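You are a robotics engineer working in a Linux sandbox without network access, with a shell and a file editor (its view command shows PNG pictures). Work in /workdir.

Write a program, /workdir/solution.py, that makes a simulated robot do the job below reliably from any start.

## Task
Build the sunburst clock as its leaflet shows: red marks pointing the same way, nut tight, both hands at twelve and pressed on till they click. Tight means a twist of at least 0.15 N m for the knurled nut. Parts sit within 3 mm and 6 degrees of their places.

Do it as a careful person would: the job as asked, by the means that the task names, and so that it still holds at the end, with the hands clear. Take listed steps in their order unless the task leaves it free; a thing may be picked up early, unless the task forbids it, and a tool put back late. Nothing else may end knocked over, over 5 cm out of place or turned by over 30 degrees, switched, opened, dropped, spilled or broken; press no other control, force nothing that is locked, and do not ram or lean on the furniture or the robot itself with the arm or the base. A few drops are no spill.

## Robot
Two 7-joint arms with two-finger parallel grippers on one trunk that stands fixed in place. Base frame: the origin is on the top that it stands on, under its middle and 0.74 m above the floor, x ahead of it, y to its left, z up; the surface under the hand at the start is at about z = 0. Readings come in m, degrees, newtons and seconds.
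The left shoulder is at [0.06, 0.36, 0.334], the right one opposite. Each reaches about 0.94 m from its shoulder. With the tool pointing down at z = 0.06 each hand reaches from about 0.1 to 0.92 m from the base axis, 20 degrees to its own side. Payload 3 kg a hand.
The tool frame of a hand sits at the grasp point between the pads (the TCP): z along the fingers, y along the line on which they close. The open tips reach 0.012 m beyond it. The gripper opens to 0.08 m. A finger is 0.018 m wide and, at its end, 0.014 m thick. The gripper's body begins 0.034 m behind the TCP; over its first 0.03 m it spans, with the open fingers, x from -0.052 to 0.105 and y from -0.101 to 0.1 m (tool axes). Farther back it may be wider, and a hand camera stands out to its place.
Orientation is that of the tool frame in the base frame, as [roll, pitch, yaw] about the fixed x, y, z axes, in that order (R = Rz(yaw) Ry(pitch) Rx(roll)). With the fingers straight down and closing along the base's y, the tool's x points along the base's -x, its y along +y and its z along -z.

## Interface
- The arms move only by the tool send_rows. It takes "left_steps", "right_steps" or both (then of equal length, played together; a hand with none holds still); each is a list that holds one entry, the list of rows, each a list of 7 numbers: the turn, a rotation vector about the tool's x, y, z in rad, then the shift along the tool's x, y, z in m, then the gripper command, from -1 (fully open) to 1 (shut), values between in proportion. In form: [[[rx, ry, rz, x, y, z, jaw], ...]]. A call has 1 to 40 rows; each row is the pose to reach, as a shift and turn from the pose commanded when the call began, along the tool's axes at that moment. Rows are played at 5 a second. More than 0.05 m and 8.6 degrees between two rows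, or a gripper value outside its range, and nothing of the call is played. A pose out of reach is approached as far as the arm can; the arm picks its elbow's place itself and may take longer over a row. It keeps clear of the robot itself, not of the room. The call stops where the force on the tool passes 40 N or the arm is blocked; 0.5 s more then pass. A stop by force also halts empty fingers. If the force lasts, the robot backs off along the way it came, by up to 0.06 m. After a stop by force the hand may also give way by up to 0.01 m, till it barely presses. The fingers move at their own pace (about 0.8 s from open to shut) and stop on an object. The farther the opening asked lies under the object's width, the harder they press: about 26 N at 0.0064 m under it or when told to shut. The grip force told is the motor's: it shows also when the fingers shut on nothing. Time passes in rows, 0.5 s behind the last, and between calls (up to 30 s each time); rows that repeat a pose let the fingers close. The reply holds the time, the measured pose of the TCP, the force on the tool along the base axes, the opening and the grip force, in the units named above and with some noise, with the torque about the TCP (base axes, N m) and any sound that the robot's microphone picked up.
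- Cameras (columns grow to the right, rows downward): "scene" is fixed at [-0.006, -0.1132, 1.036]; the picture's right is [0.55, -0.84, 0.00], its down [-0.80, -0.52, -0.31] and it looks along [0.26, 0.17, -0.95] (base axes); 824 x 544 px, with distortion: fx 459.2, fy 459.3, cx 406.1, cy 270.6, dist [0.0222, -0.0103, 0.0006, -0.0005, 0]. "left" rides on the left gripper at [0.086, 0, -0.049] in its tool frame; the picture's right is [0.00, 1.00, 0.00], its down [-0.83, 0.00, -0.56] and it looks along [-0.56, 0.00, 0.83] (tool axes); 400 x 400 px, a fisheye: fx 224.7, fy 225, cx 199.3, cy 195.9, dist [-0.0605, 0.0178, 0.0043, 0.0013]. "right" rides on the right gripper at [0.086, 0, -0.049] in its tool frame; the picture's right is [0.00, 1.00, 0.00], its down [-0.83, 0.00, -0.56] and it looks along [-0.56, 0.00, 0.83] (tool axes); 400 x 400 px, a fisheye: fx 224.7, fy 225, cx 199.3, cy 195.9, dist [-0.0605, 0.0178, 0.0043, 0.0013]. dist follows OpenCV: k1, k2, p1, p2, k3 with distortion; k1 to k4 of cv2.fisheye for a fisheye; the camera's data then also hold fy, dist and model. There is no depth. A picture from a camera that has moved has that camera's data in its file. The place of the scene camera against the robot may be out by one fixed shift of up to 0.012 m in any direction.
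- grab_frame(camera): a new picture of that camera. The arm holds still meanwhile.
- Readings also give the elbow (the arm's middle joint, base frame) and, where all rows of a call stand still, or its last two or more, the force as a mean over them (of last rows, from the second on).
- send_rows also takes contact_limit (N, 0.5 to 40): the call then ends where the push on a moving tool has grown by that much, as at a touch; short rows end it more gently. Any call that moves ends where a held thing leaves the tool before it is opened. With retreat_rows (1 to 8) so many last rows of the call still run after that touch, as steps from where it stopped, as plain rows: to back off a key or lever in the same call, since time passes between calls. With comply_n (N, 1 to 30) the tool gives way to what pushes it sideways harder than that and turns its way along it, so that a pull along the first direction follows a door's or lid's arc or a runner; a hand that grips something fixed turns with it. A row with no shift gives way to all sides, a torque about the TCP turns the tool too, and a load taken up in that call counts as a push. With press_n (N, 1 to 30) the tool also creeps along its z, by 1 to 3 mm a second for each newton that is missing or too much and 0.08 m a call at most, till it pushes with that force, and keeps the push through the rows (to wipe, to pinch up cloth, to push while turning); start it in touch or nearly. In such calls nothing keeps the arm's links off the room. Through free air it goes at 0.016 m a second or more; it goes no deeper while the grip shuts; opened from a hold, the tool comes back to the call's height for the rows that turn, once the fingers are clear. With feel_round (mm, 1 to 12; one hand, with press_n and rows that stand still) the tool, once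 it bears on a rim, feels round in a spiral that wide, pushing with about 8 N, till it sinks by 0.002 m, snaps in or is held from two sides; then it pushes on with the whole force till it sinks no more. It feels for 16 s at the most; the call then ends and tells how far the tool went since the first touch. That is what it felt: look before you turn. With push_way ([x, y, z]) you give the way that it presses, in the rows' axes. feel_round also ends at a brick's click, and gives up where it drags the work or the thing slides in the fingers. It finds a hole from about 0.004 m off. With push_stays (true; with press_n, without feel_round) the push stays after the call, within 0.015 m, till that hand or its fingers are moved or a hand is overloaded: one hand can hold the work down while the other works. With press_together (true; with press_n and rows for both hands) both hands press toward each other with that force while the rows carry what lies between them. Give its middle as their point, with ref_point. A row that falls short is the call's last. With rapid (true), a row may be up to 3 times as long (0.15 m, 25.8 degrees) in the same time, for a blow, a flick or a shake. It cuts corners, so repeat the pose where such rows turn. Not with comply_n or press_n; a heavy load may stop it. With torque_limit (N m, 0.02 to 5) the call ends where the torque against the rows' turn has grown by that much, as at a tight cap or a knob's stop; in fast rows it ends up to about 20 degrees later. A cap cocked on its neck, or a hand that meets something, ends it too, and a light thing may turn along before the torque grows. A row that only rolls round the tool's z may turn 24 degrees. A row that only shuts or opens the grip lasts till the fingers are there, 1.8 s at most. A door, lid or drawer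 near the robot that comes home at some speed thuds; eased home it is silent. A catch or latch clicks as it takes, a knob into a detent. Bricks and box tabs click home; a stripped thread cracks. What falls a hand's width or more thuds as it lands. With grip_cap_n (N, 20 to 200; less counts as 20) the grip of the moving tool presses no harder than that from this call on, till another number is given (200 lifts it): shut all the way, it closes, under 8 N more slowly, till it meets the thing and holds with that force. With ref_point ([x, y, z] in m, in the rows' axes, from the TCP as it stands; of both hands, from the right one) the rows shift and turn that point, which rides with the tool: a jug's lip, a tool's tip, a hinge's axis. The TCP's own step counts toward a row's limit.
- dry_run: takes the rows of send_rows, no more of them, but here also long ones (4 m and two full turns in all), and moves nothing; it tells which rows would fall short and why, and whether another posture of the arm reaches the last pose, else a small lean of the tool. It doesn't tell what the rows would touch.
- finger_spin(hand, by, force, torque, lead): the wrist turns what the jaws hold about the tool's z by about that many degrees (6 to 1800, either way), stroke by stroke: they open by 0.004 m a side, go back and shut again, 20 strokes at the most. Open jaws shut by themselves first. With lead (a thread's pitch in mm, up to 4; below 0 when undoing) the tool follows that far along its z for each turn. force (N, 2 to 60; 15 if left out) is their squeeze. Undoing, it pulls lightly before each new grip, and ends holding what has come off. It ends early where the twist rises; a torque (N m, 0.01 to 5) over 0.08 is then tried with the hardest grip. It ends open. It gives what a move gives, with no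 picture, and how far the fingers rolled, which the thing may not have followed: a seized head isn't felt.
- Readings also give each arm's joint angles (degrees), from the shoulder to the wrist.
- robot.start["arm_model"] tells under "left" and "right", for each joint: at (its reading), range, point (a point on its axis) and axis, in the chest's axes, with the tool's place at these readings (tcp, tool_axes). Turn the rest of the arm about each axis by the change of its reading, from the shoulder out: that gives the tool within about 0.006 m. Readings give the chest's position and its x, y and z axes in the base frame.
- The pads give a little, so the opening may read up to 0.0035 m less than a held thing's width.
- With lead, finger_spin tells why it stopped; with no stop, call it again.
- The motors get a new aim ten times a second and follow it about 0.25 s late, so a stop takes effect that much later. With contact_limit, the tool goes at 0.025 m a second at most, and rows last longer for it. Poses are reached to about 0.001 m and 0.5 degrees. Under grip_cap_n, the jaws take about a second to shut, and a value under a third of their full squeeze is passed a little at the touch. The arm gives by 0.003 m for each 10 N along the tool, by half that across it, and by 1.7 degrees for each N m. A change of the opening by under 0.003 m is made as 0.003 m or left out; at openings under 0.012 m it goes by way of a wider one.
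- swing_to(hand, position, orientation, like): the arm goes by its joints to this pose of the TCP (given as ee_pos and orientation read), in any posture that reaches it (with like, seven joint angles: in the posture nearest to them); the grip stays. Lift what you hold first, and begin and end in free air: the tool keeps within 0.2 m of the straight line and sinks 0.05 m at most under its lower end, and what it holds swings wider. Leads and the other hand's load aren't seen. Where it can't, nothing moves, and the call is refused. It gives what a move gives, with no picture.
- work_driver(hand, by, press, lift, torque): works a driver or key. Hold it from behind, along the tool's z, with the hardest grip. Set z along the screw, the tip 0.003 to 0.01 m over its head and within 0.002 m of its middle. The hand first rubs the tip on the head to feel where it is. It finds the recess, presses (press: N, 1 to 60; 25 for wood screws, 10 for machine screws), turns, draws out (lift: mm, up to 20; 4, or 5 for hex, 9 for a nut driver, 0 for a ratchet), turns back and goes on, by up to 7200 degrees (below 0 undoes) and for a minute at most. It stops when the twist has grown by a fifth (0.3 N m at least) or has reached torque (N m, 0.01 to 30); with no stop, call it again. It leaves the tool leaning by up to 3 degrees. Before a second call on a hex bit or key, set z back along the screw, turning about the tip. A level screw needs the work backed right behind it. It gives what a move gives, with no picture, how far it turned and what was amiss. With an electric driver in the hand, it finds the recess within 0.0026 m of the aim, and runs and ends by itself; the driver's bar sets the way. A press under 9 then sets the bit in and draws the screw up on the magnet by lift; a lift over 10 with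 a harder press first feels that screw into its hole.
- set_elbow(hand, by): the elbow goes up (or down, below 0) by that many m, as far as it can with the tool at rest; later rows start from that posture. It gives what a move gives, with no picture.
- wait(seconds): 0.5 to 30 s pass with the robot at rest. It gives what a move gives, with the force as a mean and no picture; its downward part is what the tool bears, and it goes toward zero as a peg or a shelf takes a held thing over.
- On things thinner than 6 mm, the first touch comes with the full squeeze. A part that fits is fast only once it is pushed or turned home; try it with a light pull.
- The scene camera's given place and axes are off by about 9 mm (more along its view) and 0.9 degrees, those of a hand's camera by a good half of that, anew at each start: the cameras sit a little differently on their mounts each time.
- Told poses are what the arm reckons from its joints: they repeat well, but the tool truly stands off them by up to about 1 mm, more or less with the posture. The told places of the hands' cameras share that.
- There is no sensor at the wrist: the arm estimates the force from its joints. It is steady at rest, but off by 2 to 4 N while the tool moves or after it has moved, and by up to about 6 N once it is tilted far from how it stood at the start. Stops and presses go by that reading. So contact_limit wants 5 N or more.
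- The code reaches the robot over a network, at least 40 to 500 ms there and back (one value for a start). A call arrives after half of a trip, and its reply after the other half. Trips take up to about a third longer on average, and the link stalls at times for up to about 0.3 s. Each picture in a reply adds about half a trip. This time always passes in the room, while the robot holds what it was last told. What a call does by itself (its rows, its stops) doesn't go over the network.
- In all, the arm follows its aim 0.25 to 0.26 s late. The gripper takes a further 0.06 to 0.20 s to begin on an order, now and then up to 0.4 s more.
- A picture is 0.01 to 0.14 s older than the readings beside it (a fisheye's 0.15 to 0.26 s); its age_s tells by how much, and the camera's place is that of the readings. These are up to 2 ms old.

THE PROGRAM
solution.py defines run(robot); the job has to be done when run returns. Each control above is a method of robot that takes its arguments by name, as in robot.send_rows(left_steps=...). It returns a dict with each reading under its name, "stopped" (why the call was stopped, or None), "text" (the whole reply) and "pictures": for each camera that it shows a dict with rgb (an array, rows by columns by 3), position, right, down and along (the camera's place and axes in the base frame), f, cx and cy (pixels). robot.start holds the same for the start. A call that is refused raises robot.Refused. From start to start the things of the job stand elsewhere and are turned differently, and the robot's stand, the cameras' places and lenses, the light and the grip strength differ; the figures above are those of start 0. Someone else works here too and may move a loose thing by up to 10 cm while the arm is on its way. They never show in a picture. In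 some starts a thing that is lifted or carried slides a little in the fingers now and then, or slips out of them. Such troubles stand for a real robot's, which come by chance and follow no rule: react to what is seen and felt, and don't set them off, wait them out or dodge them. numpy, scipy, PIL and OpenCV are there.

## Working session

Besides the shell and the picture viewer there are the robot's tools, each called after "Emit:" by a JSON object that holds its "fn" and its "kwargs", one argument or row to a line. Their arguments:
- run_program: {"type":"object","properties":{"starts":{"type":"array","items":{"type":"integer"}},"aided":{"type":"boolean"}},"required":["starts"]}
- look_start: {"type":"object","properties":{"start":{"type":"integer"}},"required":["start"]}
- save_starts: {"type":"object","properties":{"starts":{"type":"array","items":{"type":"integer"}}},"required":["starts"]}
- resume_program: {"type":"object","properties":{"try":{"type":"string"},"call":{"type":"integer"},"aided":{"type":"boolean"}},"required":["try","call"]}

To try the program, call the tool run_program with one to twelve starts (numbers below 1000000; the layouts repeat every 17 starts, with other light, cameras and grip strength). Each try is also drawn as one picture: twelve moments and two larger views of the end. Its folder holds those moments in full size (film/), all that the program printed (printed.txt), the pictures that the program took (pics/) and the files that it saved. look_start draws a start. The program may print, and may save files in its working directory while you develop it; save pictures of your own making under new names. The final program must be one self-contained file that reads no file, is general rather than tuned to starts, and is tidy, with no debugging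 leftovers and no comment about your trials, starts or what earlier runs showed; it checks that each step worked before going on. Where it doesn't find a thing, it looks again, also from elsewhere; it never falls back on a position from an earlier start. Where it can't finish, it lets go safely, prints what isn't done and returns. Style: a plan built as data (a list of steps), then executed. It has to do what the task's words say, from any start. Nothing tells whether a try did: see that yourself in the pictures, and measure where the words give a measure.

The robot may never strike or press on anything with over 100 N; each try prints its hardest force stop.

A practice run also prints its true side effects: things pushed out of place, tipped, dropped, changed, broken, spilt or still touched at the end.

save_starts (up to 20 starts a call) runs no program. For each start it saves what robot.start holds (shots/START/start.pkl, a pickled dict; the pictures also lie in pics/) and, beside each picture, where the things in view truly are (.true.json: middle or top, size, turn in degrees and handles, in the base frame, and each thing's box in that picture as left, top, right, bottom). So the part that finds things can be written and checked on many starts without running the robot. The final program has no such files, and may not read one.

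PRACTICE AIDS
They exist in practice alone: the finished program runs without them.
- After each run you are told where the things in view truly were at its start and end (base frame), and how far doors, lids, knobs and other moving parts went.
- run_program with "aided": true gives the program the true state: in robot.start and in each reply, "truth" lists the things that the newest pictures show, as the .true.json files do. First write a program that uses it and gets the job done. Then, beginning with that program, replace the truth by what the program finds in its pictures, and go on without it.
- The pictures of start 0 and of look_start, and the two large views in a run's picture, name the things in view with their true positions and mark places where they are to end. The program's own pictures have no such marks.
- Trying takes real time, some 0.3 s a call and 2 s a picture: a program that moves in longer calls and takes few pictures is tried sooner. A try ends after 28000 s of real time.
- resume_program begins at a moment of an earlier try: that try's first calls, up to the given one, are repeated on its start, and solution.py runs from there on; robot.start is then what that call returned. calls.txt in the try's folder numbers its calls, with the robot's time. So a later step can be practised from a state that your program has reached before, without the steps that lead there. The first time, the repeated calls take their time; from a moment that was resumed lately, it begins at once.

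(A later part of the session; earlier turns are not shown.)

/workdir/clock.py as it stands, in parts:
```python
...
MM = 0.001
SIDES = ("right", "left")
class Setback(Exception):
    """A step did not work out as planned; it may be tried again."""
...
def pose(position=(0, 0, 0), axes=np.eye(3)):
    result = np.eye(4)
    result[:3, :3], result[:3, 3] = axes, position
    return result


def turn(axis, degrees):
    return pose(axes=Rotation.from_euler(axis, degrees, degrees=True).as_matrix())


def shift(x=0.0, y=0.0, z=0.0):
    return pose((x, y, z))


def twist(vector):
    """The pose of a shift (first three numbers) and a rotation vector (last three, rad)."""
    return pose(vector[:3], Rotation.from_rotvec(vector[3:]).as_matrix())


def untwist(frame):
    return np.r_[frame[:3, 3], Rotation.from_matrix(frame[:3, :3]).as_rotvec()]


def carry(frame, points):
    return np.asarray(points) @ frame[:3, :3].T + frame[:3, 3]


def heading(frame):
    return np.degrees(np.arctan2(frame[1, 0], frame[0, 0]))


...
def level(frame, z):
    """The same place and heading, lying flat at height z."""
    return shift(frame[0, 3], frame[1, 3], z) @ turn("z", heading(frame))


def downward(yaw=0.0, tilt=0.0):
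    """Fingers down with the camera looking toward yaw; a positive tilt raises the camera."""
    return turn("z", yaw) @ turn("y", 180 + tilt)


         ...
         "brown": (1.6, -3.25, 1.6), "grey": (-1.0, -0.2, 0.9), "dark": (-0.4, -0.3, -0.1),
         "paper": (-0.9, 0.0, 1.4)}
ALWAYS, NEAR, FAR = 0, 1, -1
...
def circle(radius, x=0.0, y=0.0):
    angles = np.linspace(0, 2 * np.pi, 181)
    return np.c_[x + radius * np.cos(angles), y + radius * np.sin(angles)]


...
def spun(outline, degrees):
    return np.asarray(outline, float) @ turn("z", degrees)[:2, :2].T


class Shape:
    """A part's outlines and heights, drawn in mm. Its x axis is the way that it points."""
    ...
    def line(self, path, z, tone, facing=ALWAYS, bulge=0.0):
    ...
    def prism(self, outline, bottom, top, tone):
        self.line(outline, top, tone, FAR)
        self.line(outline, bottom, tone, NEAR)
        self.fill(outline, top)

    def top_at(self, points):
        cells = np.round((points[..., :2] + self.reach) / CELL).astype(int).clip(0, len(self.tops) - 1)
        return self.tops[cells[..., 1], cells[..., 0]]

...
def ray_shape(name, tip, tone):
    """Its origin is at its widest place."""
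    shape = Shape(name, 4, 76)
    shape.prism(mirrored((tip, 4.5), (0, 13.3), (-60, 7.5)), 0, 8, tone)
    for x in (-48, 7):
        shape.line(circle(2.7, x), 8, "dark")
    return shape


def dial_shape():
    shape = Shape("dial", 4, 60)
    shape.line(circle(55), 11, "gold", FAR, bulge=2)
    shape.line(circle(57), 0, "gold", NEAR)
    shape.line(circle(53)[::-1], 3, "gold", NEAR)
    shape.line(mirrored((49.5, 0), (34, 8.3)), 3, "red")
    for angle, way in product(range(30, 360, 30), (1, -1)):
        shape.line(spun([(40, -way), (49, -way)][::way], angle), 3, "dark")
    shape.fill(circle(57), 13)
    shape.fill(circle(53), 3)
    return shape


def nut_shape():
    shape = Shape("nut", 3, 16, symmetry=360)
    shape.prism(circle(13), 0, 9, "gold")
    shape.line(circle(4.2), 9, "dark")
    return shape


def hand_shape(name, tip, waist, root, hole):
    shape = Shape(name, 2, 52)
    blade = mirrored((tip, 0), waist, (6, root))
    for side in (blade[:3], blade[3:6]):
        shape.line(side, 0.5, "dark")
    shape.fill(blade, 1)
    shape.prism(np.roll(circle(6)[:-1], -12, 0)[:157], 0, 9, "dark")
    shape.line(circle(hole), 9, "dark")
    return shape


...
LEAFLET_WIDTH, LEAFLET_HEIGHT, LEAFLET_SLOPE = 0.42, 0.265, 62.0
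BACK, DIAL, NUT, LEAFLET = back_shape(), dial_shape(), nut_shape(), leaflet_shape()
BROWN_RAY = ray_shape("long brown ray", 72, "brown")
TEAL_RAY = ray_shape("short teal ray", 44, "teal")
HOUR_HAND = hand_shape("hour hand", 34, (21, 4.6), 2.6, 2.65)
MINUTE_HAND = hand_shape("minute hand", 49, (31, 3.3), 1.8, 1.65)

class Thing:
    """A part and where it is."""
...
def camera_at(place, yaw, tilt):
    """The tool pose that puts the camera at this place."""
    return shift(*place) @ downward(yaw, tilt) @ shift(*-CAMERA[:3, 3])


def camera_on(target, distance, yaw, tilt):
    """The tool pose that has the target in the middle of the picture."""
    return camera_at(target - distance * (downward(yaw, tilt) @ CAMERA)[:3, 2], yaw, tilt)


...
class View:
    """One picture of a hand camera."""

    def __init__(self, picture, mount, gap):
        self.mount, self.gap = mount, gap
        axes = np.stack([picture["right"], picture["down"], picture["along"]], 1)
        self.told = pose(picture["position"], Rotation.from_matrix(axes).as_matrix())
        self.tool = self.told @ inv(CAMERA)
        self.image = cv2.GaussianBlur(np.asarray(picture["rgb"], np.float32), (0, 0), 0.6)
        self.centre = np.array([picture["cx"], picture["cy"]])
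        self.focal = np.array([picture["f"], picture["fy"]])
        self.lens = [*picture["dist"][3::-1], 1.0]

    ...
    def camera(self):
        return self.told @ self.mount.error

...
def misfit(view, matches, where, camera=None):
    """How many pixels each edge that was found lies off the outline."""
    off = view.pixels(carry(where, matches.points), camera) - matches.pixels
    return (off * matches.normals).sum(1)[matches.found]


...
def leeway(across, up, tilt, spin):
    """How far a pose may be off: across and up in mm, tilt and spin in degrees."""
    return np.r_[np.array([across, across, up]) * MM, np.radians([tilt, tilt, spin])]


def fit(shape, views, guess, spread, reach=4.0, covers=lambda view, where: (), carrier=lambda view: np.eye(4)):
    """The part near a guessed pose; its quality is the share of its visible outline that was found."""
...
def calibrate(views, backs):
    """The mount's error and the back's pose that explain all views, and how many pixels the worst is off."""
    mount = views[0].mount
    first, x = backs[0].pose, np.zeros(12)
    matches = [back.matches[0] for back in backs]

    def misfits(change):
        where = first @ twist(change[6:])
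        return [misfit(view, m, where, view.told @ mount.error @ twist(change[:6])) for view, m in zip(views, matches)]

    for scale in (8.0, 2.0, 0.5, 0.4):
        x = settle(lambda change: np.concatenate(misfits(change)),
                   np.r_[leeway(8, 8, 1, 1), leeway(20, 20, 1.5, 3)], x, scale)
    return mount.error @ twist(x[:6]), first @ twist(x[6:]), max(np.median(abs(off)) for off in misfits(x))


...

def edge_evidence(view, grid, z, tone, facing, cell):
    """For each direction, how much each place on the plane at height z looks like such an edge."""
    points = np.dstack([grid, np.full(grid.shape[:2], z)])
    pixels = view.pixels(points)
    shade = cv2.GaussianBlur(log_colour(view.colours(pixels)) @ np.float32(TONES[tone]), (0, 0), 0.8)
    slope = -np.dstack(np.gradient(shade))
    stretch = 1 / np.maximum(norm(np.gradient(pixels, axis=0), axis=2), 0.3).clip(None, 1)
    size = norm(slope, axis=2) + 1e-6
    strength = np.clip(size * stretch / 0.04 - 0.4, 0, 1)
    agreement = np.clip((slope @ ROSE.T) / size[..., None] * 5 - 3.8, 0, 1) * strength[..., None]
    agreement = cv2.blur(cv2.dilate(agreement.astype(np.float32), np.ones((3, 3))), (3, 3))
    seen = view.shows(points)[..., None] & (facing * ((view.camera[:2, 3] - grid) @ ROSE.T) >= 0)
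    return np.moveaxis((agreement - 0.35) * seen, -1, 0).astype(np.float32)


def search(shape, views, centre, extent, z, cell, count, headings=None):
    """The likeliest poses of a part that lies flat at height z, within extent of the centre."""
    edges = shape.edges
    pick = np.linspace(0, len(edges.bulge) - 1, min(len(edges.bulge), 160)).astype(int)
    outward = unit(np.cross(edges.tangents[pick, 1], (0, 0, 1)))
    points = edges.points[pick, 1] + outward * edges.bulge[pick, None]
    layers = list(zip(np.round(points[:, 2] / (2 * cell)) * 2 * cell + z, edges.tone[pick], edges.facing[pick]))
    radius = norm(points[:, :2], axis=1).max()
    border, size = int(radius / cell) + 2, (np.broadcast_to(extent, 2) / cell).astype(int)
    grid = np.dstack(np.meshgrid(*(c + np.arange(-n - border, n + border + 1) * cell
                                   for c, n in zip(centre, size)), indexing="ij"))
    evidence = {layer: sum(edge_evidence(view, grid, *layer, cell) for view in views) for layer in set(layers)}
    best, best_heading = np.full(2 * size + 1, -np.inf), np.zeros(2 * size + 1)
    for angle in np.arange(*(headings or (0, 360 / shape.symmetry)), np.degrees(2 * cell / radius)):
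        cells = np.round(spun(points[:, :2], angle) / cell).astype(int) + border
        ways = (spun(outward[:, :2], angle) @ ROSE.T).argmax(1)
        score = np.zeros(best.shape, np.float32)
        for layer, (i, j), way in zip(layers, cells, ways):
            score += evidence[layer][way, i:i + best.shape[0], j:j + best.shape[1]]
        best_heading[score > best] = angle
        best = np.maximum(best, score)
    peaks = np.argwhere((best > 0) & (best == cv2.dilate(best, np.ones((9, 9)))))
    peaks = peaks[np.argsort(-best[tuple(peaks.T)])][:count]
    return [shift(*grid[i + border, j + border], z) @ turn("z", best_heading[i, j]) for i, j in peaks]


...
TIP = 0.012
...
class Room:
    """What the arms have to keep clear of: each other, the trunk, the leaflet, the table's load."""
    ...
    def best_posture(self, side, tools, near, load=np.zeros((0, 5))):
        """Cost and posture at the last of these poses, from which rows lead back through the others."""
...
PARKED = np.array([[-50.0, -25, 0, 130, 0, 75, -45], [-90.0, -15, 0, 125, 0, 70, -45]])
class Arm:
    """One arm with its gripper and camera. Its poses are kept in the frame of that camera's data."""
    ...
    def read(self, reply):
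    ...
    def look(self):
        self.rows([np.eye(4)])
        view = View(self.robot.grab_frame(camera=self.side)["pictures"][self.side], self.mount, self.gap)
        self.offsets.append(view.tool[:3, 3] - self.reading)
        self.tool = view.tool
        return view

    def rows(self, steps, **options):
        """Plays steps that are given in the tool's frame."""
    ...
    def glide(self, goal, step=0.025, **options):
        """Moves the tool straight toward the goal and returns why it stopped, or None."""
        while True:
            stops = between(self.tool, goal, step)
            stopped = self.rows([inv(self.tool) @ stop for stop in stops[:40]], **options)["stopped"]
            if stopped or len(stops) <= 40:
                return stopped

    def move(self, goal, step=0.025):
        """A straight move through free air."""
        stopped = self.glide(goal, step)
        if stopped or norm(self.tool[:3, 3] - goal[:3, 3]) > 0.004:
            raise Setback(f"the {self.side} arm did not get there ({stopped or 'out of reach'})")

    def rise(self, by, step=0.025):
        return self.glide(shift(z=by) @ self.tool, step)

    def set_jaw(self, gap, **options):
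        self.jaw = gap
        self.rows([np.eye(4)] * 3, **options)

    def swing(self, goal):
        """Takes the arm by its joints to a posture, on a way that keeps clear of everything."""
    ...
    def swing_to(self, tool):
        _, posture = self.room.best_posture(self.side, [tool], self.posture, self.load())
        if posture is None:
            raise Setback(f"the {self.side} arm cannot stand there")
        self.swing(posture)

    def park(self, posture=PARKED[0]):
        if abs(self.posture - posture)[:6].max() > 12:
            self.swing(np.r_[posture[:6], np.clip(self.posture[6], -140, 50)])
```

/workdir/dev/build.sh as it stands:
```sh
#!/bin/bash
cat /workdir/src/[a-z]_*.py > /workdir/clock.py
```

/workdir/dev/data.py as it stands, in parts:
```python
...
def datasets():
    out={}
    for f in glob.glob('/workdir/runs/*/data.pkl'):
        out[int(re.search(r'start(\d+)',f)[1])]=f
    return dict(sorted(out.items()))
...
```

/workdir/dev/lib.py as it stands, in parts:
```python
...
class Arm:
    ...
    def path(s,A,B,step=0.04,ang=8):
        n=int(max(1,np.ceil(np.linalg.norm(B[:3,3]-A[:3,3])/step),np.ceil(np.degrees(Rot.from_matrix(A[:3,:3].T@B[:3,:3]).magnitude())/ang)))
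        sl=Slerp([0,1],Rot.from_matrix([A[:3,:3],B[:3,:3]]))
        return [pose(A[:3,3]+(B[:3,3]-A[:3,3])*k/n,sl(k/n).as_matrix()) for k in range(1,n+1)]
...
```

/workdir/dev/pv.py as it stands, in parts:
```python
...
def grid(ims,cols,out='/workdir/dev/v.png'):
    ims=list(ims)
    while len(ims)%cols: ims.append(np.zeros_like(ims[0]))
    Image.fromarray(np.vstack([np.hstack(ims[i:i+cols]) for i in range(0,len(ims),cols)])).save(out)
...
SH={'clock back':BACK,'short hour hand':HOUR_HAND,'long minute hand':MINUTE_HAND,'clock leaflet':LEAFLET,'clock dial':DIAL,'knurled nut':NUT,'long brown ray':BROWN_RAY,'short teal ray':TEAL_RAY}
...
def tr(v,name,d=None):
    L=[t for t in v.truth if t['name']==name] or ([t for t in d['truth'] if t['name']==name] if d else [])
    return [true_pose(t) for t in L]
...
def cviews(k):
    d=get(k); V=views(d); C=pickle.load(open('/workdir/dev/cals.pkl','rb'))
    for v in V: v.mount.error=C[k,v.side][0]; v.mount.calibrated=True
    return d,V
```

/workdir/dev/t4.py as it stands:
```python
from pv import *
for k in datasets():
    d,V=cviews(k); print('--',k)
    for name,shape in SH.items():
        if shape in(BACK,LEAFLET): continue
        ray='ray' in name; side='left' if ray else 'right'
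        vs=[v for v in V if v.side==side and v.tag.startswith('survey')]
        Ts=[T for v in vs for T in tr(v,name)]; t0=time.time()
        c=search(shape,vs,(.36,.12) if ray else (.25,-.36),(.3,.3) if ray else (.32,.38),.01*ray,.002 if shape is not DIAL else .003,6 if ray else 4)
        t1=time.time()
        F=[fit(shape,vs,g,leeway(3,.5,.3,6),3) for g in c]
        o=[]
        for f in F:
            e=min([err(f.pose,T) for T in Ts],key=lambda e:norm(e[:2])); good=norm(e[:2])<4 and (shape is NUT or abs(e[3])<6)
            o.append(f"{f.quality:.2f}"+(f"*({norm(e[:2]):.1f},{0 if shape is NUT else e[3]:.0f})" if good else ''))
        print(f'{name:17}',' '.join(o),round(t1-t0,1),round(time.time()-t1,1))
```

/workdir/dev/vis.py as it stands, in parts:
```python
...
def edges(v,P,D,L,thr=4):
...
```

View /workdir/dev/v.png

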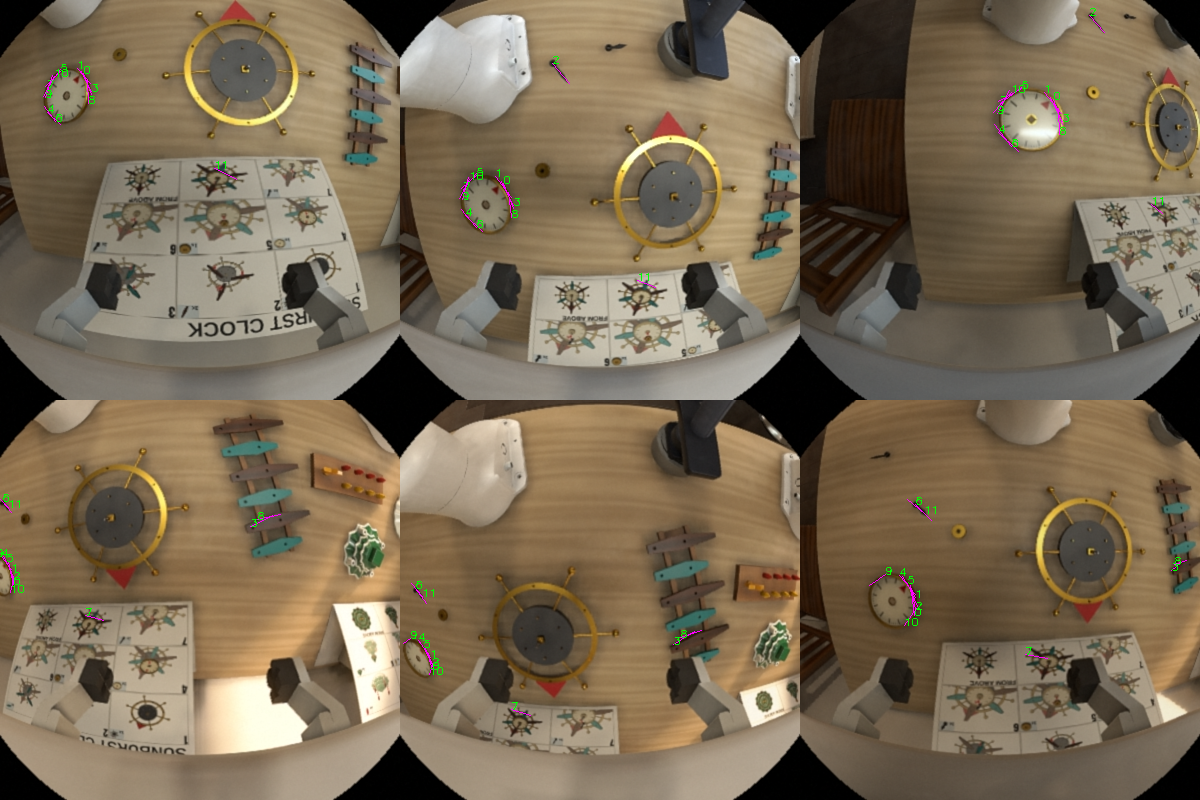

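```bash
cd /workdir; python - <<'E'
s=open('src/b_shapes.py').read()
s=s.replace('"paper": (-0.9, 0.0, 1.4)}','"black": (-0.55, -0.2, 0.35), "paper": (-0.9, 0.0, 1.4)}')
s=s.replace('shape.line(side, 0.5, "dark")','shape.line(side, 0.5, "black")').replace('[:157], 0, 9, "dark")','[:157], 0, 9, "black")')
open('src/b_shapes.py','w').write(s)
s=open('src/c_view.py').read()
s=s.replace('''    return np.moveaxis((agreement - 0.35) * seen, -1, 0).astype(np.float32)
''','''    return np.moveaxis([(agreement - 0.35) * seen, seen], -1, 1).astype(np.float32)
''')
s=s.replace('''    evidence = {layer: sum(edge_evidence(view, grid, *layer, cell) for view in views) for layer in set(layers)}
''','''    evidence = {}
    for layer in set(layers):
        votes, voters = sum(edge_evidence(view, grid, *layer) for view in views)
        evidence[layer] = votes / np.maximum(voters, 1) ** 0.75
''').replace('def edge_evidence(view, grid, z, tone, facing, cell):','def edge_evidence(view, grid, z, tone, facing):')
s=s.replace("count, headings=None):","count, headings=None, vacant=lambda places: True):")
s=s.replace('''    peaks = np.argwhere((best > 0) & (best == cv2.dilate(best, np.ones((9, 9)))))
''','''    grid = grid[border:-border, border:-border]
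    peaks = np.argwhere((best > 0) & (best == cv2.dilate(best, np.ones((9, 9)))) & vacant(grid))
''').replace("shift(*grid[i + border, j + border], z)","shift(*grid[i, j], z)")
s=s.replace('''    """For each direction, how much each place on the plane at height z looks like such an edge."""''','''    """For each direction and each place at height z: how much it looks like such an edge, and if it is seen."""''')
open('src/c_view.py','w').write(s)
E
dev/build.sh; cat > dev/geo.py <<'E'
from pv import *
import clock
def regress(shape,groups,sets,spread):
    """sets: list of (views,pose,carrier); groups: name->(mask, 'o'|'z'|array)"""
    E=shape.edges; H=0;G=0;Q=[]
    for vs,T,car in sets:
        f=fit(shape,vs,T,spread,3,carrier=car); Q.append(f.quality)
        def res(x,g=None):
            o=[]
            for v,m in zip(vs,f.matches):
                W=car(v)@f.pose
                if g is not None:
                    mask,kind=g; eye=carry(inv(W),v.camera[:3,3]); i=m.pieces
                    N=np.cross(E.tangents[i,1],[0,0,1.])
                    d=np.array([0,0,1.]) if isinstance(kind,str) and kind=='z' else N if isinstance(kind,str) else N*kind[i,None]
                    m=m._replace(points=m.points+1e-5*mask[i,None]*d)
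                o.append(misfit(v,m,W@twist(x)))
            return np.concatenate(o)
        z=np.zeros(6); r=res(z); J=np.stack([(res(z+1e-5*e)-r)/1e-5 for e in np.eye(6)]+[(res(z,g)-r)/1e-5 for g in groups.values()],1)
        W=J.T/(1**2+r**2)*4; h=W@J; g=W@r; K=h[6:,:6]@inv(h[:6,:6]+np.diag(spread**-2.))
        H=H+h[6:,6:]-K@h[:6,6:]; G=G+g[6:]-K@g[:6]
    H=H+np.eye(len(G))/.002**2; sd=np.sqrt(np.diag(inv(H)))*1e3
    print(shape.name,len(sets),'q',np.round(np.mean(Q),2),{k:f'{v:.2f}±{s:.2f}' for k,v,s in zip(groups,-np.linalg.solve(H,G)*1e3,sd)})
def groups(shape):
    E=shape.edges; P=E.points[:,1]; r=norm(P[:,:2],axis=1); x=P[:,0]; F=E.facing
    if shape is NUT: return dict(top_r=(F==-1,'o'),top_z=(F==-1,'z'),bot_r=(F==1,'o'),hole_r=(F==0,'o'),hole_z=(F==0,'z'))
    if 'hand' in shape.name:
        bl=(F==0)&(E.tone=='black'); w=.021 if 'hour' in shape.name else .031; tip=x.max(); a=bl&(x<w); b=bl&(x>=w); ho=E.tone=='dark'
        return dict(top_r=(F==-1,'o'),top_z=(F==-1,'z'),bot_r=(F==1,'o'),hole_r=(ho,'o'),hole_z=(ho,'z'),root=(a,(w-x)/(w-.006)),waist1=(a,(x-.006)/(w-.006)),waist2=(b,(tip-x)/(tip-w)),tip=(b,(x-w)/(tip-w)),bl_z=(bl,'z'))
    if 'ray' in shape.name:
        ho=E.tone=='dark'; N=np.cross(E.tangents[:,1],[0,0,1]); side=~ho&(abs(N[:,1])>.7); tip=x.max()
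        a=side&(x<0); b=side&(x>0)
        return dict(inner=(a,-x/.06),mid1=(a,1+x/.06),mid2=(b,1-x/tip),tipw=(b,x/tip),end_in=(~ho&~side&(x<0),'o'),end_tip=(~ho&~side&(x>0),'o'),hole_r=(ho,'o'),h1x=(ho&(x<-.02),N[:,0]))
    if shape is DIAL:
        return dict(rim_r=(E.bulge>0,'o'),rim_z=(E.bulge>0,'z'),bot_r=((F==1)&(r>.056),'o'),bot_z=((F==1)&(r>.056),'z'),in_r=((F==1)&(r<.056),'o'),red=(E.tone=='red','o'),tick=(E.tone=='dark','o'))
if __name__=='__main__':
    D={k:cviews(k) for k in datasets()}
    for name,shape in SH.items():
        if shape in(BACK,LEAFLET): continue
        sets=[]
        for k,(d,V) in D.items():
            for v in [v for v in V if v.tag==name]:
                T=min(tr(v,name),key=lambda T:norm(T[:2,3]-v.tool[:2,3]))
                sets.append(([v],fit(shape,[v],T,leeway(2,.5,.3,2),4).pose,lambda v:np.eye(4)))
        regress(shape,groups(shape),sets,leeway(3,.5,.2,3))
E
python dev/geo.py;python dev/t4.py | grep -E "minute|hour"
```

```text
hour hand 10 q 0.87 {'top_r': '-0.13±0.10', 'top_z': '-0.69±0.29', 'bot_r': '-0.27±0.11', 'hole_r': '-0.12±0.04', 'hole_z': '0.15±0.23', 'root': '-0.23±0.08', 'waist1': '0.41±0.08', 'waist2': '0.35±0.07', 'tip': '0.32±0.07', 'bl_z': '-0.09±0.26'}
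minute hand 10 q 0.91 {'top_r': '-0.11±0.09', 'top_z': '-0.72±0.28', 'bot_r': '-0.25±0.11', 'hole_r': '-0.08±0.04', 'hole_z': '0.10±0.22', 'root': '0.40±0.06', 'waist1': '0.22±0.05', 'waist2': '0.00±0.07', 'tip': '0.37±0.07', 'bl_z': '-0.01±0.24'}
dial 12 q 0.89 {'rim_r': '-0.05±0.06', 'rim_z': '-0.43±0.06', 'bot_r': '-0.37±0.07', 'bot_z': '-1.46±0.26', 'in_r': '0.03±0.05', 'red': '0.07±0.03', 'tick': '0.06±0.02'}
nut 12 q 0.69 {'top_r': '-0.29±0.08', 'top_z': '-1.32±0.21', 'bot_r': '0.07±0.08', 'hole_r': '-0.08±0.04', 'hole_z': '-0.76±0.17'}
long brown ray 24 q 0.83 {'inner': '-0.05±0.03', 'mid1': '0.07±0.03', 'mid2': '0.14±0.03', 'tipw': '-0.03±0.03', 'end_in': '-0.09±0.08', 'end_tip': '-0.19±0.14', 'hole_r': '-0.01±0.02', 'h1x': '-0.15±0.07'}
short teal ray 12 q 0.97 {'inner': '-0.03±0.04', 'mid1': '0.02±0.04', 'mid2': '0.22±0.05', 'tipw': '-0.16±0.06', 'end_in': '0.01±0.12', 'end_tip': '-0.31±0.16', 'hole_r': '-0.20±0.02', 'h1x': '-0.23±0.10'}
short hour hand   0.70 0.80*(0.8,1) 0.37 0.49 2.1 0.1
long minute hand  0.84*(0.7,-0) 0.58 0.44 0.21 2.6 0.1
short hour hand   0.66 0.78*(2.3,0) 0.45 0.43 1.9 0.1
long minute hand  0.77*(2.2,-0) 0.51 0.50 0.52 2.6 0.1
short hour hand   0.66*(1.0,-1) 0.66 0.51 0.50 2.1 0.1
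long minute hand  0.69*(1.0,1) 0.45 0.44 0.33 2.5 0.1
short hour hand   0.65 0.74*(2.0,0) 0.44 0.43 2.0 0.1
long minute hand  0.73*(1.5,0) 0.49 0.47 0.36 2.5 0.1
short hour hand   0.66 0.71*(2.2,1) 0.42 0.42 1.9 0.1
long minute hand  0.70*(1.3,0) 0.53 0.42 0.41 2.4 0.1
short hour hand   0.60 0.71*(1.3,0) 0.46 0.37 2.1 0.1
long minute hand  0.67*(1.8,0) 0.49 0.46 0.43 2.6 0.1
short hour hand   0.76*(0.9,0) 0.70 0.48 0.46 2.1 0.1
long minute hand  0.77*(1.6,0) 0.52 0.46 0.43 2.7 0.1
short hour hand   0.65 0.78*(2.8,0) 0.48 0.36 2.2 0.1
long minute hand  0.79*(2.3,0) 0.50 0.43 0.46 2.7 0.1
short hour hand   0.78*(2.3,2) 0.75 0.37 0.45 2.1 0.1
long minute hand  0.76*(3.4,0) 0.47 0.52 0.31 2.6 0.1
short hour hand   0.69 0.76*(0.8,0) 0.49 0.36 2.1 0.1
long minute hand  0.76*(2.0,-1) 0.47 0.45 0.44 2.6 0.1
short hour hand   0.84*(1.1,0) 0.75 0.51 0.39 2.0 0.1
long minute hand  0.79*(0.5,0) 0.50 0.41 0.41 2.8 0.1
short hour hand   0.68 0.74*(2.4,-1) 0.52 0.45 2.2 0.1
long minute hand  0.72*(0.7,-0) 0.48 0.42 0.41 2.7 0.1
```

```bash
cd /workdir; python - <<'E'
s=open('src/b_shapes.py').read()
s=s.replace('hand_shape("hour hand", 34, (21, 4.6), 2.6, 2.65)','hand_shape("hour hand", 34.8, (21, 5.0), 2.4, 2.5)').replace('hand_shape("minute hand", 49, (31, 3.3), 1.8, 1.65)','hand_shape("minute hand", 50.5, (31, 3.45), 2.2, 1.55)')
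s=s.replace('shape.prism(np.roll(circle(6)[:-1], -12, 0)[:157], 0, 9, "black")','shape.prism(circle(5.85)[12:-12], 0, 8.3, "black")').replace('Shape(name, 2, 52)','Shape(name, 2, 53)')
s=s.replace('''shape.prism(circle(13), 0, 9, "gold")
    shape.line(circle(4.2), 9, "dark")''','''shape.prism(circle(12.85), 0, 7.8, "gold")
    shape.line(circle(4.1), 8.4, "dark")''')
s=s.replace('circle(55), 11, "gold"','circle(55), 10.6, "gold"').replace('(0, 13.3), (-60, 7.5)','(0, 13.4), (-60, 7.5)').replace('circle(2.7, x), 8','circle(2.6, x), 8')
open('src/b_shapes.py','w').write(s)

s=open('src/c_view.py').read()
s=s.replace('''    def __init__(self, picture, mount, gap):
        self.mount, self.gap = mount, gap
''','''    def __init__(self, picture, mount, gap, held=None):
        self.mount, self.gap, self.held = mount, gap, held
''')
s=s.replace("    first, x = backs[0].pose, np.zeros(12)","    first, x = level(backs[0].pose, 0.0), np.zeros(12)").replace("leeway(20, 20, 1.5, 3)]","leeway(20, 1, 0.3, 3)]")
open('src/c_view.py','w').write(s)
s=open('src/e_arm.py').read()
s=s.replace('''        view = View(self.robot.grab_frame(camera=self.side)["pictures"][self.side], self.mount, self.gap)
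''','''        picture = self.robot.grab_frame(camera=self.side)["pictures"][self.side]
        view = View(picture, self.mount, self.gap, self.held)
''')
open('src/e_arm.py','w').write(s)
E
cat > src/f_bench.py <<'E'
# ---------------------------------------------------------------- what lies where

TABLE_MIDDLE, TABLE_EXTENT = (0.28, -0.08), (0.38, 0.68)
# Camera places (x, y to the arm's own side, z) and tilts from which the table is seen.
LOOKOUTS = [((0.32, 0.10, 0.40), 10), ((0.17, 0.15, 0.37), 20), ((0.32, 0.42, 0.40), 20)]
# Distance, yaw and tilt of the views of the back that calibrate a camera, with spares.
CALIBRATION_VIEWS = [(0.24, -20, 30), (0.17, -20, 0), (0.16, 70, 15), (0.15, 150, 0),
                     (0.2, 30, 20), (0.19, 110, 10), (0.2, -70, 10), (0.22, 0, 0), (0.22, 90, 0)]
KIT = [(DIAL, 1), (NUT, 1), (MINUTE_HAND, 1), (HOUR_HAND, 1), (BROWN_RAY, 3), (TEAL_RAY, 3)]
RAYS, HANDS = (BROWN_RAY, TEAL_RAY), (HOUR_HAND, MINUTE_HAND)
REST_HEIGHT = 0.01


def apart(a, b):
    return norm(a[:2, 3] - b[:2, 3])


def red_share(thing):
    """How much of the red mark's outline was found."""
    found = np.concatenate([m.found[thing.shape.edges.tone[m.pieces] == "red"] for m in thing.matches])
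    return found.sum() / max(len(found), 4)


class Bench:
    """The arms, and what their cameras have found out about the table."""

    def __init__(self, robot):
        self.room = Room()
        self.arms = {side: Arm(robot, side, self.room) for side in SIDES}
        self.back = None
        self.mounted = []
        self.loose = []

    def other(self, arm):
        return self.arms[SIDES[1 - SIDES.index(arm.side)]]

    def set_back(self, where):
        self.back = self.room.clock = where

    def clock(self, back):
        """The parts that are on the back, where they are when it lies at this pose."""
        return [Thing(part.shape, back @ part.pose) for part in self.mounted]

    def covers(self, view, back):
        held = [Thing(view.held.shape, view.tool @ view.held.pose)] if view.held else []
        return self.clock(back) + held

    def fit_back(self, views, guess, spread, reach):
        return fit(BACK, views, guess, spread, reach, self.covers)

    def seek_back(self, view):
        """The back, wherever it lies in this picture, or None."""
        if self.back is None:
            guesses = search(BACK, [view], TABLE_MIDDLE, TABLE_EXTENT, 0.0, 0.004, 3)
        else:
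            way = heading(self.back)
            guesses = search(BACK, [view], self.back[:2, 3], 0.13, 0.0, 0.003, 3, (way - 28, way + 28))
        spread = leeway(4, 1.5, 0.3, 2) if view.mount.calibrated else leeway(8, 8, 1, 3)
        backs = [self.fit_back([view], guess, spread, 8) for guess in guesses]
        backs = [back for back in backs if back.quality > 0.5 and (self.back is not None or red_share(back) > 0.6)]
        return max(backs, key=lambda back: back.quality, default=None)

    def lookouts(self, arm, places=LOOKOUTS):
        """Takes a picture from each of these places that the arm gets to."""
        self.other(arm).park()
        for (x, y, z), tilt in places:
            try:
                arm.swing_to(camera_at((x, y if arm.side == "left" else -y, z), 0, tilt))
            except Setback:
                continue
            yield arm.look()

    def find_back_and_leaflet(self):
        for arm in self.arms.values():
            for view in self.lookouts(arm):
                if self.room.leaflet is None:
                    guesses = search(LEAFLET, [view], (0.52, -0.1), (0.2, 0.36), 0.0, 0.004, 1, (-25, 25))
                    leaflets = [fit(LEAFLET, [view], guess, leeway(10, 6, 1, 3), 8) for guess in guesses]
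                    if leaflets and leaflets[0].quality > 0.75:
                        self.room.leaflet = level(leaflets[0].pose, 0.0)
                back = self.seek_back(view)
                if back:
                    self.set_back(level(back.pose, 0.0))
                if self.back is not None and self.room.leaflet is not None:
                    return
        if self.back is None:
            raise Setback("the clock back was not found")

    def calibrate(self, arm):
        """Learns how the arm's camera sits, from views of the back."""
        self.other(arm).park()
        views, backs = [], []
        for distance, yaw, tilt in CALIBRATION_VIEWS * 2:
            try:
                arm.swing_to(camera_on(carry(self.back, (0, 0, 0.018)), distance,
                                       -yaw if arm.side == "left" else yaw, tilt))
            except Setback:
                continue
            view = arm.look()
            back = self.seek_back(view)
            if back is None:
                continue
            if apart(back.pose, self.back) > 0.03:
                views, backs = [], []
            self.set_back(level(back.pose, 0.0))
            views, backs = views[-3:] + [view], backs[-3:] + [back]
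            if len(views) == 4:
                error, where, worst = calibrate(views, backs)
                if worst < 0.7:
                    arm.mount.error, arm.mount.calibrated = error, True
                    backs = [self.fit_back([view], where, leeway(1, 1, 0.3, 0.3), 2) for view in views]
                    arm.mount.error, where, _ = calibrate(views, backs)
                    return self.set_back(where)
        raise Setback(f"the {arm.side} camera could not be calibrated")

    def vacant(self, places):
        """Where a part could lie that is not yet known."""
        points = np.dstack([places, 0 * places[..., 0]])
        vacant = norm(places - self.back[:2, 3], axis=2) > 0.11
        for x, y, radius in ((0.05, 0.36, 0.08), (0.05, -0.36, 0.08), (-0.01, 0, 0.06)):
            vacant &= norm(places - (x, y), axis=2) > radius
        if self.room.leaflet is not None:
            x, y, _ = np.moveaxis(carry(inv(self.room.leaflet), points), -1, 0)
            vacant &= (x < 0) | (abs(y) > LEAFLET_WIDTH / 2)
        for thing in self.loose:
            outline = carry(thing.pose, thing.shape.corners)[:, :2].astype(np.float32)
            for corner in np.linspace(outline, outline.mean(0), 6).reshape(-1, 2):
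                vacant &= norm(places - corner, axis=2) > 0.012
        return vacant

    def seek(self, shape, views, count, centre=TABLE_MIDDLE, extent=TABLE_EXTENT, z=0.0):
        """Notes so many more parts of a shape, as far as the views show them."""
        guesses = search(shape, views, centre, extent, z, 0.003 if shape is DIAL else 0.002, 4 * count + 2,
                         vacant=self.vacant)
        things = [fit(shape, views, guess, leeway(3, 0.5, 0.3, 6), 3) for guess in guesses]
        found = []
        for thing in sorted(things, key=lambda thing: -thing.quality):
            if thing.quality > 0.5 and len(found) < count and self.vacant(thing.pose[None, None, :2, 3]).all():
                found.append(Thing(shape, level(thing.pose, z), thing.quality))
                self.loose.append(found[-1])
        return found

    def survey(self):
        for arm in self.arms.values():
            arm.rise(max(0.36 - arm.tool[2, 3], 0.01), 0.04)
        self.find_back_and_leaflet()
        views = []
        for arm in self.arms.values():
            self.calibrate(arm)
            views += self.lookouts(arm)
        self.loose = []
        for shape, count in KIT:
            self.seek(shape, views, count, z=REST_HEIGHT if shape in RAYS else 0.0)
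        rays = [thing.pose for thing in self.loose if thing.shape in RAYS]
        if rays:
            self.room.clutter = level(np.median(rays, 0), 0.0) @ shift(0.095)


E
cat > src/g_job.py <<'E'
# ---------------------------------------------------------------- taking hold

HOVER = 0.06
TIP_CLEARANCE = 1.6 * MM

# The tool's pose in the part's frame, the part's width there, and how much is against that grip.
Grip = namedtuple("Grip", "tool width drawback")
Choice = namedtuple("Choice", "cost arm grip posture parked")


def grip_at(x, y, floor, yaw, tilt, width, drawback):
    """A grip with the fingers' lowest corner just above the floor and their pads over x, y."""
    sine, cosine = np.sin(np.radians(tilt)), np.cos(np.radians(tilt))
    height = floor + TIP_CLEARANCE + TIP * cosine + 0.009 * abs(sine)
    tool = shift(x, y, height) @ turn("z", yaw) @ shift(0.002 * sine) @ downward(0, tilt)
    return Grip(tool, width, drawback + (1.5 + abs(tilt) / 10 if tilt else 0))


def grips(shape):
    tilts, yaws = (0, -10, 15, 30), range(-180, 180, 15)
    if shape in RAYS:
        found = [grip_at(x, 0, 0, yaw, tilt, 0.027 + 0.2 * min(x + 0.009, 0), yaw / 200 - x * 60)
                 for x, yaw, tilt in product((0, -0.025, -0.043), (0, 180), tilts)]
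    elif shape is DIAL:
        found = [grip_at(*spun((0.055, 0), angle), 0.003, angle + side, tilt, 0.004, 0)
                 for angle, side, tilt in product(yaws, (90, -90), tilts)]
    elif shape is NUT:
        found = [grip_at(0, 0, 0, yaw, tilt, 0.026, 0) for yaw, tilt in product(yaws, tilts)]
    else:
        found = [grip_at(0, 0, 0, yaw, tilt, 0.012, 1.5 * np.sin(np.radians(yaw)) ** 2 + (180 - abs(yaw)) / 200)
                 for yaw, tilt in product(yaws, tilts)]
    return sorted(found, key=lambda grip: grip.drawback)


def opening_for(shape, grip):
    return grip.width + (0.0055 if shape in RAYS else 0.011)


def finger_points(gap):
    """Points on the ends of the open fingers, in the tool's frame."""
    across = np.linspace(gap / 2, gap / 2 + 0.015, 5)
    return np.array(list(product(np.linspace(-0.01, 0.01, 6), np.r_[across, -across], [TIP])))


def lifted(tool, by=HOVER):
    return shift(z=by) @ tool


class Job(Bench):
    def fingers_fit(self, thing, tool, gap):
        points = carry(tool, finger_points(gap))
        for other in [*self.loose, Thing(BACK, self.back), *self.clock(self.back)]:
            local = carry(inv(other.pose), points)
            tops = other.shape.top_at(local)
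            if other is not thing and ((tops > 0) & (local[:, 2] < tops + 0.5 * MM)).any():
                return False
        return True

    def place_posture(self, arm, goal, near, load=np.zeros((0, 5))):
        return self.room.best_posture(arm.side, [goal, lifted(goal, 0.055)], near, load)

    def choose(self, things, place):
        """The best part, arm and grip for picking it up and setting it at its place on the back."""
        best, chosen = Choice(np.inf, None, None, None, None), None
        standing = dict(self.room.postures)
        for parked, arm in product(range(len(PARKED)), self.arms.values()):
            self.room.postures.update(standing)
            self.room.postures[self.other(arm).side] = PARKED[parked]
            for thing, grip in product(things, grips(things[0].shape)):
                cost = grip.drawback + 2 * parked + 0.5 * (arm.posture[0] < -35)
                tool = thing.pose @ grip.tool
                if cost + 1 > best.cost or not self.fingers_fit(thing, tool, opening_for(thing.shape, grip)):
                    continue
                strain, posture = self.room.best_posture(arm.side, [tool, lifted(tool)], arm.posture)
                if cost + strain < best.cost:
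                    goal = self.back @ place @ grip.tool
                    cost += strain + self.place_posture(arm, goal, posture)[0]
                    if cost < best.cost:
                        best, chosen = Choice(cost, arm, grip, posture, PARKED[parked]), thing
        self.room.postures.update(standing)
        return chosen, best

    def pick(self, shape, place):
        thing, choice = self.choose([thing for thing in self.loose if thing.shape is shape], place)
        arm, grip = choice.arm, choice.grip
        print("choice", arm.side, round(choice.cost, 1), round(grip.drawback, 1), choice.posture.round())
        self.other(arm).park(choice.parked)
        arm.jaw = opening_for(shape, grip)
        arm.rows([np.eye(4)])
        arm.swing(choice.posture)
        high = arm.look()
        seen = fit(shape, [high], thing.pose, leeway(3, 0.6, 0.3, 3), 6)
        arm.move(lifted(level(seen.pose, seen.pose[2, 3]) @ grip.tool, 0.016))
        low = arm.look()
        seen = fit(shape, [high, low], seen.pose, leeway(1, 1, 0.3, 1), 3)
        where = level(seen.pose, seen.pose[2, 3])
        arm.glide(where @ grip.tool, 0.003, contact_limit=7)
        arm.set_jaw(0.0)
        self.loose.remove(thing)
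        view = arm.look()
        seen = fit(shape, [view], where, leeway(1, 0.1, 0.3, 2), 4)
        arm.held = Thing(shape, inv(view.tool) @ seen.pose)
        arm.rise(HOVER, 0.015)
        return arm

    def see_both(self, arm, spread, reach):
        view = arm.look()
        held = fit(arm.held.shape, [view], arm.held.pose, leeway(1, 0.3, 1, 2), 4, carrier=lambda v: v.tool)
        arm.held = view.held = held
        back = self.fit_back([view], self.back, spread, reach)
        self.set_back(back.pose)
        return view

    def put(self, arm, place, entry):
        def goal(above):
            return self.back @ lifted(place, above) @ inv(arm.held.pose)

        _, posture = self.place_posture(arm, goal(0), arm.posture)
        arm.swing(posture)
        self.see_both(arm, leeway(3, 1.5, 0.3, 2), 6)
        arm.move(goal(entry + 0.003), 0.015)
        self.see_both(arm, leeway(1, 0.5, 0.2, 0.5), 3)
        arm.move(goal(entry + 0.001))
        arm.glide(goal(-0.002), 0.001, contact_limit=6)
        self.see_both(arm, leeway(1, 0.5, 0.2, 0.5), 3)
        print("seat", untwist(inv(self.back @ place) @ arm.tool @ arm.held.pose) * [1e3, 1e3, 1e3, 57, 57, 57])

    def release(self, arm, place):
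        shape = arm.held.shape
        arm.set_jaw(arm.gap + 0.012)
        arm.held = None
        arm.rise(0.055, 0.015)
        view = arm.look()
        self.mounted.append(Thing(shape, place))
        self.set_back(self.fit_back([view], self.back, leeway(1, 0.5, 0.2, 0.5), 3).pose)
        seen = fit(shape, [view], self.back @ place, leeway(2, 1, 1, 2), 4)
        print("placed", round(seen.quality, 2), untwist(inv(self.back @ place) @ seen.pose) * [1e3, 1e3, 1e3, 57, 57, 57])


def ray_place(hour):
    return turn("z", -30 * hour) @ shift(0.088, 0, 0.018)
E
dev/build.sh
cat > dev/spy.py <<'E'
"""dev instrumentation: logs fits and replies, keeps pictures with truth"""
import sys,time,pickle; sys.path[:0]=['/workdir','/workdir/dev']
import clock as C, numpy as np
np.set_printoptions(precision=2,suppress=True,linewidth=200)
SC=np.array([1e3]*3+[57.3]*3)
class Spy:
    def __init__(s,robot,verbose=True):
        s._r=robot; s.start=robot.start; s.Refused=robot.Refused; s.n=0; s.verbose=verbose; s.truth=robot.start.get('truth'); s.fits=[]; s.npic=0
    def __getattr__(s,name):
        f=getattr(s._r,name)
        def call(**kw):
            s.n+=1
            try: r=f(**kw)
            except s.Refused as e: print(f' #{s.n} {name} REFUSED {e}'); raise
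            if name=='grab_frame': s.truth=r.get('truth'); s.npic+=1
            else:
                side=kw.get('hand') or ('left' if 'left_steps' in kw else 'right')
                opt={k:v for k,v in kw.items() if k not in('hand','left_steps','right_steps','position','orientation','like')}
                snd=[l for l in r['text'].split('\n') if 'sound' in l.lower() or 'heard' in l.lower()]
                if opt or r['stopped'] or snd: print(f" #{s.n} {name} {opt} z={r[side+'_ee_pos'][2]*1e3:.1f} F={r[side+'_force']} gap={r[side+'_finger_gap']} stop={r['stopped']} {snd}")
            return r
        return call
def install(robot):
    spy=Spy(robot); fit0=C.fit; V0=C.View.__init__
    def init(self,picture,*a,**k):
        V0(self,picture,*a,**k); self.pic=picture; self.n=spy.n; self.truth=spy.truth
    C.View.__init__=init
    def fit(shape,views,guess,spread,reach=4.,covers=lambda v,w:(),carrier=None):
        t=fit0(shape,views,guess,spread,reach,covers,carrier or (lambda v:np.eye(4)))
        if len(views)<=2 and views[0].mount.calibrated and spy.verbose:
            print(f"   fit#{views[-1].n} {shape.name}{' held' if carrier else ''} q={t.quality:.2f} n={sum(len(m.found) for m in t.matches)} d={C.untwist(C.inv(guess)@t.pose)*SC}")
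            spy.fits.append(dict(shape=shape.name,held=carrier is not None,guess=guess,pose=t.pose,q=t.quality,spread=spread,reach=reach,views=[v.n for v in views],covers=[[(c.shape.name,c.pose) for c in covers(v,t.pose)] for v in views]))
            for v in views: spy.views[v.n]=dict(pic=v.pic,gap=v.gap,error=v.mount.error,truth=v.truth)
        return t
    C.fit=fit; spy.views={}
    spy.save=lambda: pickle.dump(dict(fits=spy.fits,views=spy.views),open('fits.pkl','wb'))
    return spy
E
cat > solution.py <<'E'
import sys; sys.path[:0]=['/workdir','/workdir/dev']
import spy as S, time, pickle, traceback
from clock import *
def run(robot):
    spy=S.install(robot); job=Job(spy); t0=time.time()
    try:
        job.survey()
        for t in job.loose: print(t.shape.name,t.pose[:3,3]*1e3,round(heading(t.pose)),round(t.quality,2))
        print('time',time.time()-t0)
        for shape,h in [(BROWN_RAY,12),(BROWN_RAY,4),(BROWN_RAY,8),(TEAL_RAY,2),(TEAL_RAY,6),(TEAL_RAY,10)]:
            print('==',shape.name,h); P=ray_place(h); arm=job.pick(shape,P); job.put(arm,P,.007); job.release(arm,P); print('time',time.time()-t0)
        P=shift(z=.026); arm=job.pick(DIAL,P); job.put(arm,P,.031); job.release(arm,P)
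        pickle.dump(dict(back=job.back,loose=[(t.shape.name,t.pose) for t in job.loose],mounted=[(t.shape.name,t.pose) for t in job.mounted],leaflet=job.room.leaflet,clutter=job.room.clutter,err={s:(a.mount.error,a.offsets,a.jaw) for s,a in job.arms.items()},n=spy.n),open('state.pkl','wb'))
    except Exception: traceback.print_exc(file=sys.stdout)
    spy.save()
E
```

```text
(no output)
```

Emit:
{"fn": "run_program", "kwargs": {
  "starts": [8],
  "aided": true
}}

```text
start 8: the program ran to its end; ended at 363 s after 257 calls; force stops 0; side effects: none; picture: runs/007_start8/film.png
truly, at the start (base frame, m): clock back middle [0.358, 0.007, 0.028], turned -91.0 degrees; long brown ray middle [0.337, 0.254, 0.014], turned 86.0 degrees; long brown ray middle [0.43, 0.25, 0.014], turned 88.0 degrees; long brown ray middle [0.524, 0.247, 0.014], turned 90.0 degrees; short teal ray middle [0.383, 0.238, 0.014], turned 86.0 degrees; short teal ray middle [0.477, 0.235, 0.014], turned 88.0 degrees; short teal ray middle [0.571, 0.231, 0.014], turned 90.0 degrees; clock dial middle [0.466, -0.262, 0.007], turned -31.0 degrees; knurled nut middle [0.188, -0.175, 0.005], turned 163.0 degrees; short hour hand middle [0.271, -0.18, 0.005], turned 144.0 degrees; long minute hand middle [0.383, -0.433, 0.005], turned 177.0 degrees; clock leaflet middle [0.667, -0.062, 0.133], turned -92.0 degrees; ray rest middle [0.451, 0.241, 0.005], turned -92.0 degrees; medium tree tier middle [0.445, 0.535, 0.031], turned -108.0 degrees; star middle [0.29, 0.4, 0.035], turned -90.0 degrees; yellow peg light middle [0.309, 0.447, 0.025], turned -150.0 degrees
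truly, at the end (base frame, m): clock back middle [0.358, 0.007, 0.028], turned -91.0 degrees; long brown ray middle [0.302, 0.089, 0.022], turned 119.0 degrees; long brown ray middle [0.3, -0.074, 0.022], turned -121.0 degrees; long brown ray middle [0.442, 0.006, 0.022], turned -1.0 degrees; short teal ray middle [0.387, -0.063, 0.022], turned -61.0 degrees; short teal ray middle [0.269, 0.008, 0.022], turned 179.0 degrees; short teal ray middle [0.389, 0.075, 0.022], turned 59.0 degrees; clock dial middle [0.348, 0.007, 0.033], turned -90.0 degrees; knurled nut middle [0.188, -0.175, 0.005], turned 163.0 degrees; short hour hand middle [0.271, -0.18, 0.005], turned 144.0 degrees; long minute hand middle [0.383, -0.433, 0.005], turned 177.0 degrees; ray rest middle [0.451, 0.241, 0.005], turned -92.0 degrees; clock leaflet middle [0.667, -0.062, 0.133], turned -92.0 degrees; tree base middle [0.335, 0.7, 0.026], turned -90.0 degrees; yellow peg light middle [0.309, 0.555, 0.025], turned 90.0 degrees; red peg light middle [0.271, 0.555, 0.025], turned 90.0 degrees
fit#207 short teal ray q=0.97 n=152 d=[-0.13 -0.06  0.61  0.03  0.13  0.05]
 #208 send_rows {'contact_limit': 7} z=24.2 F=[1.5, -1.7, 0.6] gap=0.0324 stop=None []
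   fit#211 short teal ray q=0.97 n=70 d=[-0.15 -0.41  0.01 -0.01  0.04  0.09]
   fit#216 short teal ray held q=0.97 n=70 d=[ 0.18 -0.07 -0.1  -0.75 -0.18  0.04]
   fit#216 clock back q=0.92 n=231 d=[-0.7  -0.5   0.17  0.06  0.07  0.01]
   fit#219 short teal ray held q=0.94 n=70 d=[-0.16  0.01  0.06  0.14  0.17 -0.1 ]
   fit#219 clock back q=0.87 n=142 d=[-0.21  0.33  0.18  0.02 -0.02 -0.09]
 #221 send_rows {'contact_limit': 6} z=32.5 F=[1.3, -0.4, 1.5] gap=0.0245 stop=stopped in row 11 (left hand): the force on the tool changed by as much as was asked; the commanded pose now lies on the row's line, as far along as the tool got []
   fit#223 short teal ray held q=0.99 n=70 d=[-0.03  0.02 -0.01 -0.09  0.14  0.01]
   fit#223 clock back q=0.79 n=119 d=[-0.21 -0.13  0.11  0.01 -0.06 -0.03]
seat [-0.27 -0.43 -0.19 -0.15  0.2   0.2 ]
   fit#227 clock back q=0.91 n=242 d=[ 0.17 -0.27 -0.43 -0.05  0.09  0.1 ]
   fit#227 short teal ray q=0.97 n=76 d=[-0.14 -0.47 -0.25 -0.14  0.03 -0.1 ]
placed 0.97 [-0.14 -0.47 -0.25 -0.14  0.03 -0.1 ]
time 387.440847158432
choice right 2.2 0 [  4.  14.   3. 147.  -2.  19. -34.]
   fit#234 dial q=0.93 n=148 d=[ 1.52  0.56  1.24  0.1  -0.09  1.29]
   fit#237 dial q=0.86 n=268 d=[-0.1  -0.1  -0.2  -0.13 -0.15  0.04]
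 #238 send_rows {'contact_limit': 7} z=17.9 F=[0.6, -1.1, 0.4] gap=0.0148 stop=None []
   fit#241 dial q=0.92 n=122 d=[ 0.71 -0.16  0.17  0.15 -0.11 -1.61]
   fit#246 dial held q=0.93 n=120 d=[-0.2  -0.12  0.19 -0.29  0.07  0.08]
   fit#246 clock back q=0.76 n=189 d=[0.98 1.76 0.54 0.1  0.15 0.06]
   fit#249 dial held q=0.95 n=119 d=[-0.18 -0.12  0.1  -0.09  0.03 -0.03]
   fit#249 clock back q=0.77 n=173 d=[-0.12  0.14  0.19 -0.02 -0.06  0.06]
 #251 send_rows {'contact_limit': 6} z=44.0 F=[-1.0, 0.4, 0.9] gap=0.0043 stop=stopped in row 34 (right hand): the force on the tool changed by as much as was asked; the commanded pose now lies on the row's line, as far along as the tool got []
   fit#253 dial held q=0.92 n=119 d=[-0.15  0.21  0.39  0.4  -0.11  0.24]
   fit#253 clock back q=0.78 n=122 d=[ 0.45  0.05  0.25 -0.02 -0.09 -0.02]
seat [ 0.1  -0.38  0.76  0.14  0.04  0.09]
   fit#257 clock back q=0.79 n=258 d=[-0.06  0.15 -0.64 -0.06  0.11  0.1 ]
   fit#257 dial q=0.94 n=145 d=[ 0.22 -0.49  0.67  0.09 -0.18  0.14]
placed 0.94 [ 0.22 -0.49  0.67  0.09 -0.18  0.14]
```

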